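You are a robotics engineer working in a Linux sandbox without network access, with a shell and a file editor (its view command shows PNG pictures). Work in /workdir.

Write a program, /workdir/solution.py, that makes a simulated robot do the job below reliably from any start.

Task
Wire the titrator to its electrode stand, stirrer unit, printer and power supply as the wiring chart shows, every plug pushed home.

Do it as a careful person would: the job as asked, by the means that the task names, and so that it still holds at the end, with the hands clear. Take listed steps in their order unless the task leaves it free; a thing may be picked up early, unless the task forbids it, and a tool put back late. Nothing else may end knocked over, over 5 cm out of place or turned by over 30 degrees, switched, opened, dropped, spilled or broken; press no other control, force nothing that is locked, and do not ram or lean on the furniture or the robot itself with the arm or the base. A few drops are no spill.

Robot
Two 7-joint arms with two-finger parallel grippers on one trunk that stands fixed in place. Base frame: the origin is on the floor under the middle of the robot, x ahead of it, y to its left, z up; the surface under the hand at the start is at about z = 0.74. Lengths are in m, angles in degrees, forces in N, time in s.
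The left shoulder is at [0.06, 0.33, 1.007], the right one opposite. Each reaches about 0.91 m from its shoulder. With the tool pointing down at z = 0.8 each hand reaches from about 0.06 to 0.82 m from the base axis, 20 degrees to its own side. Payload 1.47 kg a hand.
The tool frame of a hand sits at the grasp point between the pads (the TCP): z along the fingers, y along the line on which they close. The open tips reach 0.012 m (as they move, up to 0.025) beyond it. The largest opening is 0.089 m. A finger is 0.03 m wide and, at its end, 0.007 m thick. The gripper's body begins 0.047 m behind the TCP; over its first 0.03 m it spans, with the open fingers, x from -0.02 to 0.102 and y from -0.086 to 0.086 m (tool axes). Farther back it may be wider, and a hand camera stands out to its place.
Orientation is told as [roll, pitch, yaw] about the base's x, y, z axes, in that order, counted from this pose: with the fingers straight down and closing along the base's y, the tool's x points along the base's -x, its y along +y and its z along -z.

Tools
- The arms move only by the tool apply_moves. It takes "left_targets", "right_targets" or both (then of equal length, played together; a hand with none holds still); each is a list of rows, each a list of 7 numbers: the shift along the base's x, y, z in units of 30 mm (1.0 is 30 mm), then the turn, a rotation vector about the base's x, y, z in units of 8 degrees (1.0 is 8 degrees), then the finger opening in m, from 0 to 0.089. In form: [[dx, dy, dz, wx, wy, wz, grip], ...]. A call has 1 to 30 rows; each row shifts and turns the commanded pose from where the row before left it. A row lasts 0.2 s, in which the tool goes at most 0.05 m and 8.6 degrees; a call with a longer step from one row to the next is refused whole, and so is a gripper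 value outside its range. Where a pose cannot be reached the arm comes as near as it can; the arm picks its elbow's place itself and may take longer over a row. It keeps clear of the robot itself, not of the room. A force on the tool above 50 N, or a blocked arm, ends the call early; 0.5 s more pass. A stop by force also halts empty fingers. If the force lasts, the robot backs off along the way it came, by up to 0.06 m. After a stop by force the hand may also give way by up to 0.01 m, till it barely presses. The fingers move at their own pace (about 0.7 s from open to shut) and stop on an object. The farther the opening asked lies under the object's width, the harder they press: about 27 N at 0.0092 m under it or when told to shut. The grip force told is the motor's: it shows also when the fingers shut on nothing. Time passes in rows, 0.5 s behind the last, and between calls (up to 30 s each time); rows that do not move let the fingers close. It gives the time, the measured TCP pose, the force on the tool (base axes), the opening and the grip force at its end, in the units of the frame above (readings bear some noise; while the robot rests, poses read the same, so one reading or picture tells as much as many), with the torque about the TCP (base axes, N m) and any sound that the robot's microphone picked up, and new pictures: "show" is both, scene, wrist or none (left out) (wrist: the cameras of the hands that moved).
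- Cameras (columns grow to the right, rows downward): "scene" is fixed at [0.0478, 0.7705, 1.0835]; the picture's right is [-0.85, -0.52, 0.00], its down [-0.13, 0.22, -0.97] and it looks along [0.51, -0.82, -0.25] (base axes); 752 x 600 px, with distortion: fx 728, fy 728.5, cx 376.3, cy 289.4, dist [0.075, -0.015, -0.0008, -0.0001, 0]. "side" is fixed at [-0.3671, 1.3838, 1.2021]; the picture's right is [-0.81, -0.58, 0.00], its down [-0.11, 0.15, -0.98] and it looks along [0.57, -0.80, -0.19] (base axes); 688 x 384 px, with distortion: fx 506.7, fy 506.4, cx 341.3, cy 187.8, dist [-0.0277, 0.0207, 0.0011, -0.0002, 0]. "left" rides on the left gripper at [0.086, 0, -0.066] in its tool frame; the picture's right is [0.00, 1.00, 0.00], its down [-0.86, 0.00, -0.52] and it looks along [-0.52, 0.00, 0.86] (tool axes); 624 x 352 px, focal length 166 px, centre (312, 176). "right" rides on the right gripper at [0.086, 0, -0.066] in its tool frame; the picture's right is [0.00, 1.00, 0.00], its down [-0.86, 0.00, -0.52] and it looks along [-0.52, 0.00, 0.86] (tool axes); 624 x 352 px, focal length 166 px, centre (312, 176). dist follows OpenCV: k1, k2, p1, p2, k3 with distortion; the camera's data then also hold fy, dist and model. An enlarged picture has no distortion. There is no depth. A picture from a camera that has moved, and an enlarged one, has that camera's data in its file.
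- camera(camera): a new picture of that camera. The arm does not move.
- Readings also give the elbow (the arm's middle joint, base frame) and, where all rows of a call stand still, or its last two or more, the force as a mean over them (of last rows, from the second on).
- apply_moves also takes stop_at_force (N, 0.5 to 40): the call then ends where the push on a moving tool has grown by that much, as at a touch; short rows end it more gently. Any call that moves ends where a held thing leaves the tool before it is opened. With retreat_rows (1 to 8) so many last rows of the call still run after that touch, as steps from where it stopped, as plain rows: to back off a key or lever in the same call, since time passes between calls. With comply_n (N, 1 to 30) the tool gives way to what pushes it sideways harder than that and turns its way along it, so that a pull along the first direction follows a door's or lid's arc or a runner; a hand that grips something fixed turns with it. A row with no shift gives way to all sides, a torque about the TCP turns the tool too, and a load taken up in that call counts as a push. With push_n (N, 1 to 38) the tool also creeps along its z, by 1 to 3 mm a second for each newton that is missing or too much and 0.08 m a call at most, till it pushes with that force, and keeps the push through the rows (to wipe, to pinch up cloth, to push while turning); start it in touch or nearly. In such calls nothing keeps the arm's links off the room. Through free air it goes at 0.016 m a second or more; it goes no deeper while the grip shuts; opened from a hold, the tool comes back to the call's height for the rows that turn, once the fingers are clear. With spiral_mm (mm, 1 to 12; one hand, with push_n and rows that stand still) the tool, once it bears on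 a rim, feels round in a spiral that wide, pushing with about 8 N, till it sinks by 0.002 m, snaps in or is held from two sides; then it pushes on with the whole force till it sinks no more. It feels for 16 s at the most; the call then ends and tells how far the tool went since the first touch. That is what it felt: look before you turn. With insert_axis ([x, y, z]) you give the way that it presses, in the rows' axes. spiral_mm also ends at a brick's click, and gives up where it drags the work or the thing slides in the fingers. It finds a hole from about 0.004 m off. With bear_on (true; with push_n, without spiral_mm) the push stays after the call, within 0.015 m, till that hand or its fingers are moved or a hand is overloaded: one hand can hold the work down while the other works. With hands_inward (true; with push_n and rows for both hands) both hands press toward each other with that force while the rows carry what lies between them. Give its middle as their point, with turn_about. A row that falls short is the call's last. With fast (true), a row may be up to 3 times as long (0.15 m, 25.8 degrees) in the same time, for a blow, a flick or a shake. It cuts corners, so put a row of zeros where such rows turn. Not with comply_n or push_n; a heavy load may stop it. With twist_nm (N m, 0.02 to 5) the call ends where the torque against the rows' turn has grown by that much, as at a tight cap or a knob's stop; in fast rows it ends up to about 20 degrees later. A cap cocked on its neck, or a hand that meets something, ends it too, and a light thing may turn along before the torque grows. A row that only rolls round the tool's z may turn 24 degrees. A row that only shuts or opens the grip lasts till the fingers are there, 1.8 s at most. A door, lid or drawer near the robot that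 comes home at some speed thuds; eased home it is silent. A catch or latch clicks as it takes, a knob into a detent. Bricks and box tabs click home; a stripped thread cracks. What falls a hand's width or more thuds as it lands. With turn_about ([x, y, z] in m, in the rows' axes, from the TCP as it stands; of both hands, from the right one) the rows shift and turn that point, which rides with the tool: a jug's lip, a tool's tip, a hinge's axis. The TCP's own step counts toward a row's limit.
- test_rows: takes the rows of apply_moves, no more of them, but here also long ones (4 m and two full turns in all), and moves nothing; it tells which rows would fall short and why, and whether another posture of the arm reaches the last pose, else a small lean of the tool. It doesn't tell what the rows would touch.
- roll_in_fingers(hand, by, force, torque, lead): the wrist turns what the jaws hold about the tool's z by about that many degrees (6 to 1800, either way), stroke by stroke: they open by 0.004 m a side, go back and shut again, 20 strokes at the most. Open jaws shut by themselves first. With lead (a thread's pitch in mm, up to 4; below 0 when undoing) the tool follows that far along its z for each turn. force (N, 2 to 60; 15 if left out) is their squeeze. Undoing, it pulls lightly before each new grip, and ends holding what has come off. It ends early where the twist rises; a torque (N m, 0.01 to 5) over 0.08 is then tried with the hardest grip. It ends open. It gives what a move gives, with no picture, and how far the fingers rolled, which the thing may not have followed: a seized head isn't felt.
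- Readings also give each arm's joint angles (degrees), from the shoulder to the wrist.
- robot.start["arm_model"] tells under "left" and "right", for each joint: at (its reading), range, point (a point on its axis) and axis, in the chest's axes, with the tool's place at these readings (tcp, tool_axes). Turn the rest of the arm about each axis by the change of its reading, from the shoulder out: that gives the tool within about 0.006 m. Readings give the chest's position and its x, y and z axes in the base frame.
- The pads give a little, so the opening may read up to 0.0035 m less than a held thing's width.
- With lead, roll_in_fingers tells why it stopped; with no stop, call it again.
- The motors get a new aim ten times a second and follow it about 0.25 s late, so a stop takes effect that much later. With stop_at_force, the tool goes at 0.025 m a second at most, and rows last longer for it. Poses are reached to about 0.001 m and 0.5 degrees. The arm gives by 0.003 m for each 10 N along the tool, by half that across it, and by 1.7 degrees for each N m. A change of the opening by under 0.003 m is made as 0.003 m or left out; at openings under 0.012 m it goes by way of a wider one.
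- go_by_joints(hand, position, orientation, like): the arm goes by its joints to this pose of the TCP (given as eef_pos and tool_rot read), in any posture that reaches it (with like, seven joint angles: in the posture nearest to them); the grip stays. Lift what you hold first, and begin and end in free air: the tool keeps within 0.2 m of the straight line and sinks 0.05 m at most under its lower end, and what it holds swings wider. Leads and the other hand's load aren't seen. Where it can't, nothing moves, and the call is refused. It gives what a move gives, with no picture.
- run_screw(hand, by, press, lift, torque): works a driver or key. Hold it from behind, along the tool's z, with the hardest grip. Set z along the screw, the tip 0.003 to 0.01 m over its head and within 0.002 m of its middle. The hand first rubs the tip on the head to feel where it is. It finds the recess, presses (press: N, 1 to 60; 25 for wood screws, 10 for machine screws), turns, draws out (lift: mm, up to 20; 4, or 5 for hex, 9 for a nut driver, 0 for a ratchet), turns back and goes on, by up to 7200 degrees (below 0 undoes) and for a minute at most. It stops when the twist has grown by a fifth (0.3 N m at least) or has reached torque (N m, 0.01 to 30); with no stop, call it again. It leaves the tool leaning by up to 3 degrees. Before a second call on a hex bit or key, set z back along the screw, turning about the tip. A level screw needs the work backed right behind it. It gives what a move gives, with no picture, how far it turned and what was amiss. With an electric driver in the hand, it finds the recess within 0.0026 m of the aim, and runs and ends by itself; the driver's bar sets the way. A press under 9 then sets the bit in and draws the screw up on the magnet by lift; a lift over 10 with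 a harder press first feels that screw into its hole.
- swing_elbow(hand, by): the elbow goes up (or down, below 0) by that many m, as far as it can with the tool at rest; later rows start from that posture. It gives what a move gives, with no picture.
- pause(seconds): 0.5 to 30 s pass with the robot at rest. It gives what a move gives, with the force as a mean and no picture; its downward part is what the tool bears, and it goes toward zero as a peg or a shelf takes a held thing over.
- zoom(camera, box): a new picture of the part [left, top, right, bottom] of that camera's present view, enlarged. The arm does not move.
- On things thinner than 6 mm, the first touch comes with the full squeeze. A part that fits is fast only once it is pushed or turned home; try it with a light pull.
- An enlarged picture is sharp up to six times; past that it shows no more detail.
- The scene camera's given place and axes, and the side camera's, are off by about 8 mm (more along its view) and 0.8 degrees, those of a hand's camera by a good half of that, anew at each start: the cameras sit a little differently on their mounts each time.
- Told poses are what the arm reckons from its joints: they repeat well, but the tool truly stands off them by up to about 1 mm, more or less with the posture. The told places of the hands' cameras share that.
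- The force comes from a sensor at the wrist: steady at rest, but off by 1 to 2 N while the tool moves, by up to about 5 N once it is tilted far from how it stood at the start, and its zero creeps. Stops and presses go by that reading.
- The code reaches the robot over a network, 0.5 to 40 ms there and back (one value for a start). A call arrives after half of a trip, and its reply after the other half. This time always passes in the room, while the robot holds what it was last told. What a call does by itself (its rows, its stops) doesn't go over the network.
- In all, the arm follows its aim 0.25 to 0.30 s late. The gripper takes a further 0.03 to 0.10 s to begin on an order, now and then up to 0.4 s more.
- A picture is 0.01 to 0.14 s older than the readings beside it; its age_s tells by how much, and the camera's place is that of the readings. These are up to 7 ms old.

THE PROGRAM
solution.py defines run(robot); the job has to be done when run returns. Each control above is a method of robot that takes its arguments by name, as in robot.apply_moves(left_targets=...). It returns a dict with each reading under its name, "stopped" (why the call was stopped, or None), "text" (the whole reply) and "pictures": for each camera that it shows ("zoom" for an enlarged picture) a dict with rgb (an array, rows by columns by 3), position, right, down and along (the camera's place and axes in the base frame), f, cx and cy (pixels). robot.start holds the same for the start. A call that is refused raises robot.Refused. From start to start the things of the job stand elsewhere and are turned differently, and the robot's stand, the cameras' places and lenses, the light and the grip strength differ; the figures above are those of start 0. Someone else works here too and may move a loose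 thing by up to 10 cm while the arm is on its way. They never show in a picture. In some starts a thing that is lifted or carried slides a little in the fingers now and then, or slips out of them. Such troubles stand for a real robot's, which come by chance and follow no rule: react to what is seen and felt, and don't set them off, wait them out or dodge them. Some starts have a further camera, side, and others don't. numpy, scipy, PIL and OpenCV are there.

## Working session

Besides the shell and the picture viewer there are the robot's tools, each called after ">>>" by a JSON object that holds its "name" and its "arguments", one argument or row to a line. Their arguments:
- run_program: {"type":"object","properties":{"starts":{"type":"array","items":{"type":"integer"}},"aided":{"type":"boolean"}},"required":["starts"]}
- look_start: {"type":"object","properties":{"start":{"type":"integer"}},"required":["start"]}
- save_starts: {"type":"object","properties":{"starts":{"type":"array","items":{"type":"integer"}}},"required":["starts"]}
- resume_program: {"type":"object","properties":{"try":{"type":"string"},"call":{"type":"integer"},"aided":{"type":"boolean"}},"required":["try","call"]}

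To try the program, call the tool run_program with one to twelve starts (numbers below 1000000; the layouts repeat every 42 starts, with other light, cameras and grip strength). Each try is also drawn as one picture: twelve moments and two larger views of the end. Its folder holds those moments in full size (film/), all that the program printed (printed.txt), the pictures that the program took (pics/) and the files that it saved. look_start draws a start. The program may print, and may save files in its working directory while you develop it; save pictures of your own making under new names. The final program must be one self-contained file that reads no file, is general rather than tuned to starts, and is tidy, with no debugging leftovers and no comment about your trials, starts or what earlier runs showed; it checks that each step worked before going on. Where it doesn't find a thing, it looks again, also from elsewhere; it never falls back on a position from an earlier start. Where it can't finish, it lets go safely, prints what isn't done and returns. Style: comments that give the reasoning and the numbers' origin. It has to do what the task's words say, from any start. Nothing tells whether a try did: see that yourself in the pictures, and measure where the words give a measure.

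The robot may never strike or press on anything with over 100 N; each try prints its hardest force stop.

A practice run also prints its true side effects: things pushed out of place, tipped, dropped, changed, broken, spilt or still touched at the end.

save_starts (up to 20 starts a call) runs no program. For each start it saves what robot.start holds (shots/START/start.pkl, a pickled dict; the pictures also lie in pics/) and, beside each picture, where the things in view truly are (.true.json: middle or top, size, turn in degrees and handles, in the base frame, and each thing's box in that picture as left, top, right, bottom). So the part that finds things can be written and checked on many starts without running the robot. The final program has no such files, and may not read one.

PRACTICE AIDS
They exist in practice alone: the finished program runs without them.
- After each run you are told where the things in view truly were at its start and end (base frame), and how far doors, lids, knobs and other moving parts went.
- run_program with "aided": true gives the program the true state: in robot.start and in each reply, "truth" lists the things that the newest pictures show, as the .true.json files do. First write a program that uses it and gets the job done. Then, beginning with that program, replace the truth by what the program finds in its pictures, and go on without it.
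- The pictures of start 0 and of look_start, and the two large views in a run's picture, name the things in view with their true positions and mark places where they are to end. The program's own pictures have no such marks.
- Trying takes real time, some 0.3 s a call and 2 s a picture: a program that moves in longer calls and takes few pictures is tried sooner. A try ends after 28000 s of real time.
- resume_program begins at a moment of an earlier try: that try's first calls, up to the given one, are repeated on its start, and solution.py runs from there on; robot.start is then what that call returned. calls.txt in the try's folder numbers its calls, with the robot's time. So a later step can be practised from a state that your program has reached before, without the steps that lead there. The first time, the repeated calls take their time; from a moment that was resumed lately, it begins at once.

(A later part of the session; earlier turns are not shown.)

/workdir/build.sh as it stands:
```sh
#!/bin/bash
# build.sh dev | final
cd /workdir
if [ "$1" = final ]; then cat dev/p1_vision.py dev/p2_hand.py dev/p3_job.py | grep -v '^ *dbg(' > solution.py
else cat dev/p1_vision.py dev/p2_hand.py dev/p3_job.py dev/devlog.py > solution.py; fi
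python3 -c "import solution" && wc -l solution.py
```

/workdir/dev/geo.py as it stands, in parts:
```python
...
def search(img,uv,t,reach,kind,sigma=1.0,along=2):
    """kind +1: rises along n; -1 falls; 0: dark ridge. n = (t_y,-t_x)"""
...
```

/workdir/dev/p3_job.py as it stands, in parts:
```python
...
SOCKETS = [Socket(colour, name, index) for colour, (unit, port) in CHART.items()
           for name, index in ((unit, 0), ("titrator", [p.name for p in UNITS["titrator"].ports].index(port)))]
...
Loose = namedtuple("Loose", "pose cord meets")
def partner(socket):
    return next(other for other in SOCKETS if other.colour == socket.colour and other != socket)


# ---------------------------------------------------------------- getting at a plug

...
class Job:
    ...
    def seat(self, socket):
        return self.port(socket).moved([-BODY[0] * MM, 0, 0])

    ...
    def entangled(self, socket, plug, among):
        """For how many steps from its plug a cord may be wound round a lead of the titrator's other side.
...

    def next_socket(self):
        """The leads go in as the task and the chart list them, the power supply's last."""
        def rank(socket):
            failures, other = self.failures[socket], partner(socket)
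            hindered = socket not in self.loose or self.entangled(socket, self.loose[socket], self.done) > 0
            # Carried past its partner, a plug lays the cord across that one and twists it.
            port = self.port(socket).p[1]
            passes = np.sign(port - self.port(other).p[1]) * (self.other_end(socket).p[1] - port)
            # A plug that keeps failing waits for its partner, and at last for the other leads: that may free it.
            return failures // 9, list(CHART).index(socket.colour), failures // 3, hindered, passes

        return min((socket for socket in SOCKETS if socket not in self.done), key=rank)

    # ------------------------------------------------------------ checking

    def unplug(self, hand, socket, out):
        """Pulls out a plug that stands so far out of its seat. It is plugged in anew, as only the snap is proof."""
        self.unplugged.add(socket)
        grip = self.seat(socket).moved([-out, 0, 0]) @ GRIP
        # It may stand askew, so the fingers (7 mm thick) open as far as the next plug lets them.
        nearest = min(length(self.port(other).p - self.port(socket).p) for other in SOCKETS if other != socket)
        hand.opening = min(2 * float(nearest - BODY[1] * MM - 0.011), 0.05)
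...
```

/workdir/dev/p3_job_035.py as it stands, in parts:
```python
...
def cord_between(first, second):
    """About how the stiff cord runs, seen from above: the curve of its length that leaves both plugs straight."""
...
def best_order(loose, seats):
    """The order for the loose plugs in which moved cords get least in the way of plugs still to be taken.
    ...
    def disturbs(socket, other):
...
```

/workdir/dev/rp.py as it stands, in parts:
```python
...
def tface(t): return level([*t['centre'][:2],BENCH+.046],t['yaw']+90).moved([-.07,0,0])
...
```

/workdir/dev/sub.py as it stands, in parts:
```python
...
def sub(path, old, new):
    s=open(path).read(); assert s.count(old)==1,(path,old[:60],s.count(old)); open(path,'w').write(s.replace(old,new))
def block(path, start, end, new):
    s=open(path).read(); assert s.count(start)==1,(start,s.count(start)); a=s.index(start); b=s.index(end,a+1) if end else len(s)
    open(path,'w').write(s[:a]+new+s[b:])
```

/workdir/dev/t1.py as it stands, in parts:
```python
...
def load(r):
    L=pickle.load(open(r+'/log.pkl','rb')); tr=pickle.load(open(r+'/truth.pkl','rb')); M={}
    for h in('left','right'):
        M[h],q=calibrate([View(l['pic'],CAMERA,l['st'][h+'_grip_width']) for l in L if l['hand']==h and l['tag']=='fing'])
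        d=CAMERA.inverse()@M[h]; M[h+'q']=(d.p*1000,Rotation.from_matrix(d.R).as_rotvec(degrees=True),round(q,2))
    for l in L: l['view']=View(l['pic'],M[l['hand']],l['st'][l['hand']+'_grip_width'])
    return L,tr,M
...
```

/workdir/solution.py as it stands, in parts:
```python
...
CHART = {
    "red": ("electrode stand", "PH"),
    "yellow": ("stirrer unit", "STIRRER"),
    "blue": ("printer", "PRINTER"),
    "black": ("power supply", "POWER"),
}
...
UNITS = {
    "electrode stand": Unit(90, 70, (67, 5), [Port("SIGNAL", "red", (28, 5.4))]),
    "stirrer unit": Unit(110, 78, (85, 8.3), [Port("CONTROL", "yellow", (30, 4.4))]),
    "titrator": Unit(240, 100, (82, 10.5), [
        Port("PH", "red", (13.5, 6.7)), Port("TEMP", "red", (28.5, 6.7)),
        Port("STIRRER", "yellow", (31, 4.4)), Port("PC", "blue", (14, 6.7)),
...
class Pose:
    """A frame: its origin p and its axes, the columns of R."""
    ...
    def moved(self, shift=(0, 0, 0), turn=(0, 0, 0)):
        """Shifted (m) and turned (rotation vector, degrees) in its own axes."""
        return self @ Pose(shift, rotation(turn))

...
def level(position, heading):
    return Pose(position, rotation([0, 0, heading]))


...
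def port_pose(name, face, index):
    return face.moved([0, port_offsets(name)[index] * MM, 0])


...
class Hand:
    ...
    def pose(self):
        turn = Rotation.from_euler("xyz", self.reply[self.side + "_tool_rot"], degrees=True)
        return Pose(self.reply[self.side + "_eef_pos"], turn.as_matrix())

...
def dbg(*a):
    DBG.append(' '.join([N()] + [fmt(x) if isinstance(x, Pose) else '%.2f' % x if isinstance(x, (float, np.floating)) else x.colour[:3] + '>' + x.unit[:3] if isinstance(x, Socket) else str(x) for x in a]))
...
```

View /workdir/v/m1.png

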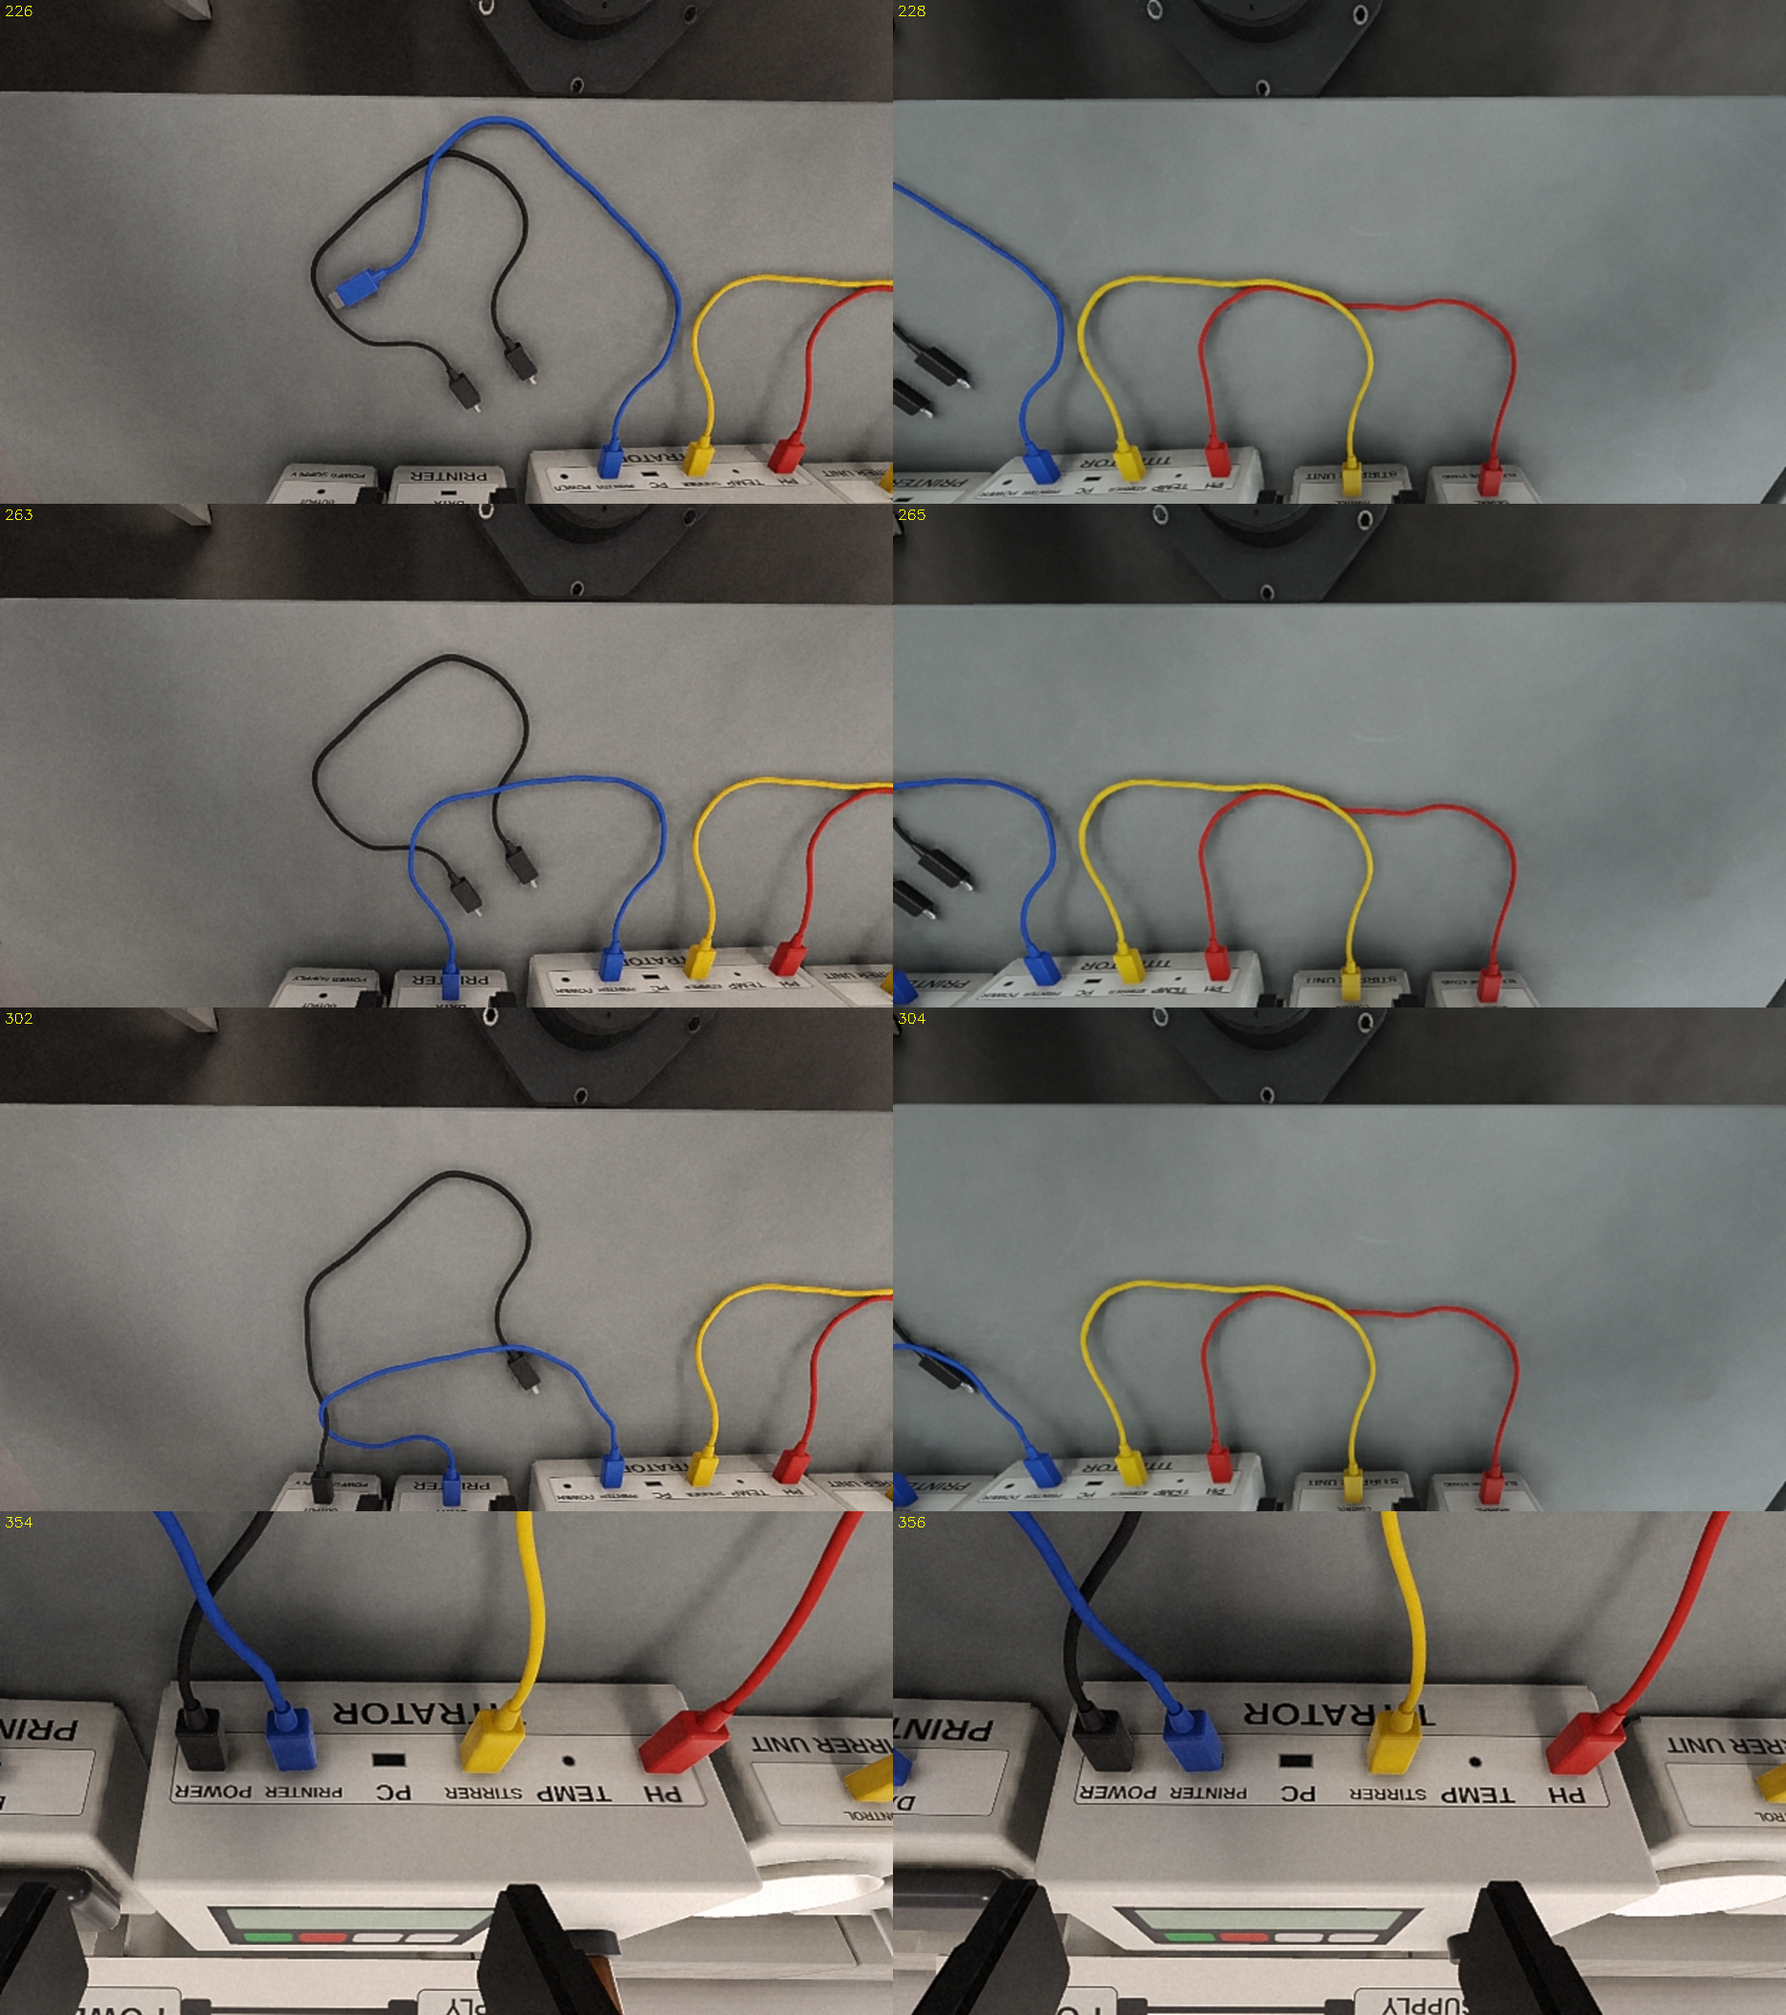

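```bash
cd /workdir && cat > dev/t72.py <<'E'
import sys,glob,re,pickle,numpy as np,collections
TOT={'red':54,'yellow':53,'blue':49,'black':50}
PORT={'red':('electrode stand',0),'yellow':('stirrer unit',2),'blue':('printer',4),'black':('power supply',5)}
run,c,which=sys.argv[1:4]
log=pickle.load(open('runs/'+run+'/calls.pkl','rb')); U={}; last=None
u,k=PORT[c]; name,off=(u,0) if which!='tit' else ('titrator',(2.5-k)*36.7)
for i,(n,kw,r) in enumerate(log):
    if not isinstance(r,dict): continue
    for l in (r.get('text') or '').split('\n'):
        if l.startswith('heard'): print(i,l[:100])
    tr=r.get('truth') or []
    for t in tr: U[t['name']]=t
    P=[t for t in tr if t['name']==c+' plug']
    if name in U and P:
        a=np.radians(U[name]['yaw']+90); R=np.array([[np.cos(a),np.sin(a)],[-np.sin(a),np.cos(a)]])
        d,p=min(((R@(np.array(p['centre'][:2])-U[name]['centre'][:2])*1e3+[70+TOT[c]/2-(TOT[c]-42),-off],p) for p in P),key=lambda t:np.linalg.norm(t[0]))
        if np.linalg.norm(d)<20 and p['centre'][2]>0.77:
            s='%.0f %.0f %.0f %.0f°'%(*d,p['centre'][2]*1e3-785,(p['yaw']-U[name]['yaw']+90)%180-90)
            if s!=last: print(i,s,end=' | '); last=s
E
python3 dev/t72.py 036_start245 blue pri | tail -12 | cut -c1-1500; echo; python3 - <<'E'
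import glob,pickle,collections
c=collections.Counter()
for f in glob.glob('/workdir/runs/03[2-7]_start*/calls.pkl'):
    for i,(n,kw,r) in enumerate(pickle.load(open(f,'rb'))):
        if isinstance(r,dict):
            for l in (r.get('text') or '').split('\n'):
                if l.startswith('heard'):
                    c[l[:40]]+=1
                    if 'pop' in l: print(f,i,l)
print(c.most_common(12))
E
```

```text
56 heard: snap
140 heard: snap
178 heard: snap
215 heard: snap
251 heard: snap
280 -19 1 -1 0° | 282 -11 0 1 0° | 283 -7 0 0 0° | 284 -4 0 0 0° | 286 -3 1 0 0° | 287 -2 0 0 0° | 288 -1 1 0 0° | 289 heard: snap
289 3 0 0 0° | 311 3 0 -1 0° | 313 3 0 0 0° | 315 3 0 0 1° | 317 2 -3 0 10° | 327 heard: snap
367 heard: snap
393 1 -3 -2 9° | 412 1 -2 -3 8° | 413 1 -3 -2 9° | 439 1 -3 -2 10° | 454 1 -3 -2 9° | 455 1 -3 -2 10° | 469 1 -3 -3 9° | 470 -0 -3 -2 10° | 499 -0 -3 -3 10° | 500 -0 -4 -2 11° | 544 -0 -4 -3 11° | 545 -0 -4 -2 11° | 559 -0 -4 -3 11° | 560 -0 -4 -2 12° | 574 -0 -4 -3 13° | 575 -0 -4 -2 13° | 589 -0 -5 -2 14° | 604 -0 -5 -3 14° | 605 -0 -5 -2 14° | 619 -0 -5 -3 13° | 620 -0 -5 -2 14° | 634 -0 -5 -3 14° | 635 -1 -5 -2 15° | 660 -1 -6 -5 16° | 661 -1 -6 -3 17° | 693 heard: pop
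726 -11 0 1 0° | 727 -6 0 0 0° | 728 -4 0 1 0° | 730 -3 0 0 0° | 731 heard: snap
731 1 0 0 0° | 

/workdir/runs/036_start245/calls.pkl 693 heard: pop
[('heard: snap', 415), ('heard: pop', 1)]
```

```bash
cd /workdir && diff dev/p3_job_035.py dev/p3_job_036.py; for r in 033 035 036 037; do python3 dev/ev.py $r | grep connects | awk '{c+=$3; k+=$5} END {print c/NR, k/NR}'; python3 dev/ev.py $r | grep -c TROUBLE; done
```

```text
19,77d18
< def cord_between(first, second):
<     """About how the stiff cord runs, seen from above: the curve of its length that leaves both plugs straight."""
<     t = np.linspace(0, 1, 40)[:, None]
<     weights = np.hstack([(1 - t) ** 3, 3 * t * (1 - t) ** 2, 3 * t ** 2 * (1 - t), t ** 3])
<     for handle in np.arange(0.04, 0.4, 0.01):
<         curve = weights @ np.array([first([-0.025, 0, 0]), first([-handle, 0, 0]),
<                                     second([-handle, 0, 0]), second([-0.025, 0, 0])])[:, :2]
<         if length(np.diff(curve, axis=0)).sum() > CORD:
<             break
<     return curve
< 
< 
< def best_order(loose, seats):
<     """The order for the loose plugs in which moved cords get least in the way of plugs still to be taken.
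< 
<     For each socket, `loose` gives its plug on the bench and `seats` that plug's pose when it is home.
<     """
<     @lru_cache(maxsize=None)
<     def covers(socket, partner_lies, target):
<         other = partner(socket)
<         # Only a cord's first half is foreseeable from this end; it hangs highest there, too.
<         curve = cord_between(seats[socket], loose[other].pose if partner_lies else seats[other])[:20]
<         return np.max(np.exp(-(length(curve - loose[target].pose.p[:2]) / 0.03) ** 2) * np.linspace(1, 0.5, 20))
< 
<     def outward(socket):
<         return np.sign(seats[socket].p[1] - seats[partner(socket)].p[1])
< 
<     @lru_cache(maxsize=None)
<     def disturbs(socket, other):
<         beyond = outward(socket) * (seats[socket].p - loose[other].pose.p)[1]
<         if other.colour == socket.colour:
<             # Carried past its partner, a plug lays the cord across that one and twists it.
<             return 2 * np.clip((0.05 - beyond) / 0.05, 0, 1.5)
<         if socket.unit == other.unit and outward(socket) != outward(other) and beyond > -0.03:
<             # Carried past a plug that comes from the titrator's other side, it shuts that one in.
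<             return 3 * min((beyond + 0.03) / 0.04, 1)
<         # A loop that is drawn away sweeps along a plug that lies in it, or whose cord soon enters it.
<         loop = loose[socket].cord[:, :2].astype(np.float32)
<         inside = [np.exp(-k / 8) for k, point in enumerate([loose[other].pose.p, *loose[other].cord[:10]])
<                   if cv2.pointPolygonTest(loop, tuple(point[:2]), False) > 0]
<         way = abs(seats[socket].p[1] - loose[socket].pose.p[1])
<         return 1.5 * max(inside, default=0) * min(0.3 + way / 0.2, 1)
< 
<     def risk(socket, left):
<         return (sum(covers(moved, partner(moved) in left, socket) for moved in loose if moved not in left)
<                 + sum(covers(moved, False, socket) for moved in SOCKETS
<                       if moved not in loose and partner(moved) in loose and partner(moved) not in left)
<                 + sum(disturbs(socket, other) for other in left - {socket}))
< 
<     @lru_cache(maxsize=None)
<     def cheapest(left):
<         options = [(risk(socket, left) + cheapest(left - {socket})[0], [socket] + cheapest(left - {socket})[1])
<                    for socket in sorted(left)]
<         return min(options, default=(0.0, []))
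< 
<     dbg("plan", cheapest(frozenset(loose))[0], *[s.colour[:3] + ">" + s.unit[:3] for s in cheapest(frozenset(loose))[1]])
<     return cheapest(frozenset(loose))[1]
< 
< 
689,691c630,639
<         order = best_order(self.loose, {socket: self.seat(socket) for socket in SOCKETS})
<         # A plug that is entangled or keeps failing waits: moving the others may free it.
<         return min(order, key=lambda s: (self.failures[s] // 3, self.entangled(s, self.loose[s], self.done) > 0))
---
>         """The leads go in as the task and the chart list them, the power supply's last."""
>         def rank(socket):
>             failures, other = self.failures[socket], partner(socket)
>             hindered = socket not in self.loose or self.entangled(socket, self.loose[socket], self.done) > 0
>             # Carried past its partner, a plug lays the cord across that one and twists it.
>             passes = np.sign(self.port(socket).p[1] - self.port(other).p[1]) * (self.other_end(socket).p - self.port(socket).p)[1]
>             # A plug that keeps failing waits for its partner, and at last for the other leads: that may free it.
>             return failures // 9, list(CHART).index(socket.colour), failures // 3, hindered, passes
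> 
>         return min((socket for socket in SOCKETS if socket not in self.done), key=rank)
712c660
<         """Tells whether a socket's plug is seen to be home; one that stands part way out is pulled out."""
---
>         """Makes sure that a socket's plug is home; one that stands part way out is pulled out."""
727c675
<                 return True
---
>                 return
736c684
<         return False
---
>         raise Trouble(f"the {socket.colour} plug is not home")
741c689
<             return step(socket, *more)
---
>             step(socket, *more)
747d694
<             return False
755,761c702,712
<             shift = (0, 0)
<             if self.loose:
<                 self.attempt(self.take, *(self.untwisting_move() or [self.next_socket()]))
<             if not self.loose or len(self.done) == len(SOCKETS):
<                 shift = next(shifts)  # a plug that is missing is looked for from elsewhere
<                 in_turn = sorted(SOCKETS, key=lambda s: (self.hands_for(s)[0].side, self.port(s).p[1]))
<                 if all([self.attempt(self.inspect, socket) for socket in in_turn]):
---
>             socket = self.next_socket()
>             if socket in self.loose:
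>                 shift = (0, 0)
>                 self.attempt(self.take, *(self.untwisting_move() or [socket]))
>             else:  # a plug that is missing is looked for in its socket, and from elsewhere
>                 shift = next(shifts)
>                 self.attempt(self.inspect, socket)
>             if len(self.done) == len(SOCKETS):
>                 for socket in sorted(SOCKETS, key=lambda s: (self.hands_for(s)[0].side, self.port(s).p[1])):
>                     self.attempt(self.inspect, socket)
>                 if len(self.done) == len(SOCKETS):
10.4167 396
19
10.5 407
24
12.4167 491.5
69
10.5833 400.75
25
```

```bash
cd /workdir && for f in runs/03[35]_start*/dbg.txt; do echo -n "${f:5:12} "; grep -B40 "pushed True" $f | grep "CONNECT" >/dev/null; awk '/CONNECT/{s=$3} /pushed True/{printf "%s ", s} END{print ""}' $f; done; grep "plan" runs/035_start23[2-6]/dbg.txt | head -5; sed -n 1,18p dev/p1_vision_035.py
```

```text
033_start215 red>ele yel>tit blu>tit bla>tit blu>pri bla>pow yel>sti red>tit 
033_start221 bla>pow blu>tit bla>tit red>ele yel>tit red>tit blu>pri yel>sti 
033_start222 bla>pow blu>tit blu>pri bla>tit red>tit yel>tit 
033_start223 red>ele red>tit blu>tit bla>pow blu>pri bla>tit yel>tit yel>sti 
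033_start224 red>ele yel>tit blu>tit bla>pow bla>tit blu>pri red>tit yel>sti 
033_start225 blu>tit bla>pow yel>tit red>ele yel>sti red>tit blu>pri bla>tit 
033_start226 red>ele bla>pow yel>tit red>tit blu>tit bla>tit blu>pri yel>sti 
033_start227 blu>tit bla>pow bla>tit blu>pri yel>tit red>ele yel>sti red>tit 
033_start228 red>ele yel>tit red>tit bla>tit blu>tit bla>pow blu>pri yel>sti 
033_start229 red>ele yel>tit red>tit bla>tit blu>tit bla>pow blu>pri yel>sti 
033_start230 red>tit blu>tit bla>pow blu>pri red>ele yel>tit yel>sti bla>tit 
033_start231 red>ele bla>tit yel>tit red>tit blu>tit bla>pow yel>sti blu>pri 
035_start232 red>ele red>tit bla>pow blu>tit bla>tit yel>tit yel>sti blu>pri 
035_start233 bla>tit blu>tit bla>pow yel>tit red>ele yel>sti red>tit blu>pri 
035_start234 red>ele yel>tit bla>tit red>tit blu>tit bla>pow yel>sti blu>pri 
035_start235 bla>pow blu>tit bla>tit yel>tit red>ele blu>pri yel>sti red>tit 
035_start236 bla>pow yel>tit red>ele red>tit blu>tit bla>tit blu>pri yel>sti 
035_start237 bla>pow blu>tit red>ele yel>tit bla>tit blu>pri yel>sti red>tit 
035_start238 bla>pow red>tit blu>pri bla>tit yel>tit red>ele yel>sti blu>tit 
035_start239 red>ele bla>tit yel>tit blu>tit bla>pow blu>pri red>tit yel>sti 
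035_start240 blu>tit bla>pow bla>tit yel>tit red>ele yel>sti red>tit blu>pri 
035_start241 red>ele bla>pow yel>tit red>tit blu>tit blu>pri bla>tit yel>sti 
035_start242 bla>pow blu>tit bla>tit blu>pri red>tit yel>tit red>ele yel>sti 
035_start243 bla>pow red>ele blu>tit bla>tit yel>tit red>tit yel>sti blu>pri 
runs/035_start232/dbg.txt:[28] plan 0.86 red>ele red>tit bla>pow blu>tit blu>pri bla>tit yel>tit yel>sti
runs/035_start232/dbg.txt:[66] plan 0.04 red>tit bla>pow blu>tit blu>pri bla>tit yel>tit yel>sti
runs/035_start232/dbg.txt:[105] plan 0.08 bla>pow blu>tit blu>pri bla>tit yel>tit yel>sti
runs/035_start232/dbg.txt:[143] plan 0.17 blu>tit blu>pri bla>tit yel>tit yel>sti
runs/035_start232/dbg.txt:[178] plan 0.68 bla>tit blu>pri yel>tit yel>sti
"""Wire the titrator to its electrode stand, stirrer unit, printer and power supply.

Everything is found with the hands' cameras, by fitting the known shapes of the units'
faces and of the plugs to the pictures. Each round looks at the bench afresh and deals
with one plug: it is freed from other leads if need be, taken, lined up with its port
and pushed until it snaps in. At the end each port is looked at once more.
"""
import itertools
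from collections import Counter, namedtuple
from contextlib import suppress
from functools import lru_cache

import cv2
import numpy as np
from scipy.ndimage import gaussian_filter1d
from scipy.spatial.transform import Rotation

MM = 0.001
```

```bash
cd /workdir && cp dev/p3_job.py dev/p3_job_037.py && PYTHONPATH=dev python3 - <<'E'
from sub import *
old=open('dev/p3_job_035.py').read()
planner=old[old.index('def cord_between'):old.index('# ---------------------------------------------------------------- getting at a plug')]
sub(J,'# ---------------------------------------------------------------- getting at a plug','''def in_turn(socket, empty):
    """Whether a socket may be the next of the empty ones: a lead's first end may go in early,
    but the leads are completed in the order of the task and the chart, the power supply's last."""
    return partner(socket) in empty or socket.colour == min((other.colour for other in empty), key=list(CHART).index)


'''+planner+'# ---------------------------------------------------------------- getting at a plug')
sub(J,'''    def risk(socket, left):
''','''    def hooks(socket, colour):
        # Lifted out of the loop of a finished lead, a plug hooks its cord round that and pulls its plugs askew.
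        low, high = sorted(seat.p[1] for other, seat in seats.items() if other.colour == colour)
        return low < loose[socket].pose.p[1] < high and not low < seats[socket].p[1] < high

    def risk(socket, left):
''')
sub(J,'''                + sum(disturbs(socket, other) for other in left - {socket}))
''','''                + sum(disturbs(socket, other) for other in left - {socket})
                + sum(hooks(socket, colour) for colour in set(CHART) - {other.colour for other in left}))
''')
sub(J,'for socket in sorted(left)]','for socket in sorted(left) if in_turn(socket, left)]')
block(J,'    def next_socket(self):','    # ------------------------------------------------------------ checking','''    def next_socket(self):
        empty = [socket for socket in SOCKETS if socket not in self.done]

        def rank(socket):
            # A plug that is hindered or keeps failing waits, at last even out of turn: moving others may free it.
            hindered = socket not in self.loose or self.entangled(socket, self.loose[socket], self.done) > 0
            return self.failures[socket] // 9 + (not in_turn(socket, empty)), self.failures[socket] // 3, hindered

        return min(best_order(self.loose, {socket: self.seat(socket) for socket in SOCKETS}) + empty, key=rank)

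''')
sub(V,'from contextlib import suppress\n','from contextlib import suppress\nfrom functools import lru_cache\n')
E
grep -n "next_socket" -A14 dev/p3_job.py | head -40; cat dev/sub.py; ./build.sh dev; cat > dev/t73.py <<'E'
# plans for the recorded first rounds
import sys,re,glob,pickle; sys.path.insert(0,'.'); sys.path.insert(0,'dev')
import solution as S
from solution import *
from rp import Rec,tface
S.dbg=lambda *a:print(*a)
for run in sorted(glob.glob('runs/03[67]_start*')):
    log=pickle.load(open(run+'/calls.pkl','rb')); U={}
    for n,kw,r in log:
        for t in (r.get('truth') or []) if isinstance(r,dict) else []: U.setdefault(t['name'],t)
    faces={n:tface(U[n]) for n in UNITS}
    seats={}
    for s in SOCKETS:
        p=port_pose(s.unit,S.Pose(faces[s.unit].p,faces[s.unit].R),s.index); seats[s]=level(p.p,p.heading).moved([-.015,0,0])
    T=open(run+'/dbg.txt').read(); loose={}
    for c in CHART:
        l=re.search(r'plugs %s (.*)'%c,T).group(1)
        P=[level([float(x)/1e3,float(y)/1e3,.7465],float(h)) for x,y,h in re.findall(r'\[(\S+) (\S+) \S+\|\S+ \S+ (\S+)\]',l)[:2]]
        P.sort(key=lambda p:p.p[1]); E_=sorted((s for s in SOCKETS if s.colour==c),key=lambda s:seats[s].p[1])
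        for s,p,q in zip(E_,P,P[::-1]): loose[s]=Loose(p,np.c_[cord_between(p,q),np.zeros(40)],[])
    print(run[5:],end=' '); best_order(loose,seats)
E
python3 dev/t73.py
```

```text
706:    def next_socket(self):
707-        empty = [socket for socket in SOCKETS if socket not in self.done]
708-
709-        def rank(socket):
710-            # A plug that is hindered or keeps failing waits, at last even out of turn: moving others may free it.
711-            hindered = socket not in self.loose or self.entangled(socket, self.loose[socket], self.done) > 0
712-            return self.failures[socket] // 9 + (not in_turn(socket, empty)), self.failures[socket] // 3, hindered
713-
714-        return min(best_order(self.loose, {socket: self.seat(socket) for socket in SOCKETS}) + empty, key=rank)
715-
716-    # ------------------------------------------------------------ checking
717-
718-    def unplug(self, hand, socket, out):
719-        """Pulls out a plug that stands so far out of its seat. It is plugged in anew, as only the snap is proof."""
720-        self.unplugged.add(socket)
--
779:            socket = self.next_socket()
780-            if socket in self.loose:
781-                shift = (0, 0)
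782-                self.attempt(self.take, *(self.untwisting_move() or [socket]))
783-            else:  # a plug that is missing is looked for in its socket, and from elsewhere
784-                shift = next(shifts)
785-                self.attempt(self.inspect, socket)
786-            if len(self.done) == len(SOCKETS):
787-                for socket in sorted(SOCKETS, key=lambda s: (self.hands_for(s)[0].side, self.port(s).p[1])):
788-                    self.attempt(self.inspect, socket)
789-                if len(self.done) == len(SOCKETS):
790-                    return
791-
792-
793-def run(robot):
H='dev/p2_hand.py'; J='dev/p3_job.py'; V='dev/p1_vision.py'
def sub(path, old, new):
    s=open(path).read(); assert s.count(old)==1,(path,old[:60],s.count(old)); open(path,'w').write(s.replace(old,new))
def block(path, start, end, new):
    s=open(path).read(); assert s.count(start)==1,(start,s.count(start)); a=s.index(start); b=s.index(end,a+1) if end else len(s)
    open(path,'w').write(s[:a]+new+s[b:])
1827 solution.py
036_start244 plan 1.255030664336908 red>ele yel>tit red>tit blu>tit bla>pow yel>sti blu>pri bla>tit
036_start245 plan 2.7440576229496125 red>ele yel>tit red>tit blu>tit bla>pow yel>sti blu>pri bla>tit
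036_start246 plan 1.7043108278198267 bla>pow yel>tit red>ele red>tit blu>tit yel>sti blu>pri bla>tit
036_start247 plan 0.6705293430990233 bla>pow yel>tit red>ele red>tit blu>tit yel>sti blu>pri bla>tit
036_start248 plan 0.7894022171806 red>ele yel>tit red>tit blu>tit bla>pow yel>sti blu>pri bla>tit
036_start249 plan 0.12553676759355092 yel>tit red>ele red>tit blu>tit yel>sti bla>pow blu>pri bla>tit
036_start250 plan 3.466744068731919 bla>pow yel>tit red>ele red>tit yel>sti blu>tit blu>pri bla>tit
036_start251 plan 1.91832364509152 bla>pow yel>tit red>ele red>tit blu>tit yel>sti blu>pri bla>tit
036_start252 plan 3.6502633617812887 yel>tit red>ele red>tit bla>pow blu>tit yel>sti blu>pri bla>tit
036_start253 plan 2.581386214439135 bla>pow yel>tit red>ele red>tit blu>tit yel>sti blu>pri bla>tit
036_start254 plan 1.6451203787165616 red>ele yel>tit red>tit blu>tit bla>pow yel>sti blu>pri bla>tit
036_start255 plan 2.8699537421592978 yel>tit red>ele red>tit yel>sti blu>tit bla>pow blu>pri bla>tit
037_start256 plan 1.7517497816603638 blu>tit bla>pow yel>tit red>ele red>tit yel>sti blu>pri bla>tit
037_start257 plan 3.591704251875137 yel>tit red>ele red>tit blu>tit bla>pow yel>sti blu>pri bla>tit
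037_start258 plan 2.6447519583534604 red>ele yel>tit red>tit blu>tit bla>pow yel>sti blu>pri bla>tit
037_start259 plan 1.515018749376714 red>ele yel>tit red>tit bla>tit blu>tit yel>sti blu>pri bla>pow
037_start260 plan 2.721306927737721 red>ele yel>tit red>tit blu>tit bla>pow yel>sti blu>pri bla>tit
037_start261 plan 2.0164344577568487 bla>pow red>ele yel>tit red>tit blu>tit yel>sti blu>pri bla>tit
037_start262 plan 2.0484552058923393 bla>pow yel>tit red>ele red>tit blu>tit yel>sti blu>pri bla>tit
037_start263 plan 2.0550807940733624 red>ele yel>tit red>tit bla>pow blu>tit yel>sti blu>pri bla>tit
037_start264 plan 3.2566971262230617 blu>tit bla>pow yel>tit red>ele red>tit yel>sti blu>pri bla>tit
037_start265 plan 4.942427639731907 bla>pow red>ele yel>tit red>tit blu>tit yel>sti blu>pri bla>tit
037_start266 plan 1.1049471993384417 red>ele yel>tit red>tit blu>tit bla>pow yel>sti blu>pri bla>tit
037_start267 plan 2.5349648529818958 red>tit blu>tit bla>pow yel>tit red>ele yel>sti blu>pri bla>tit
```

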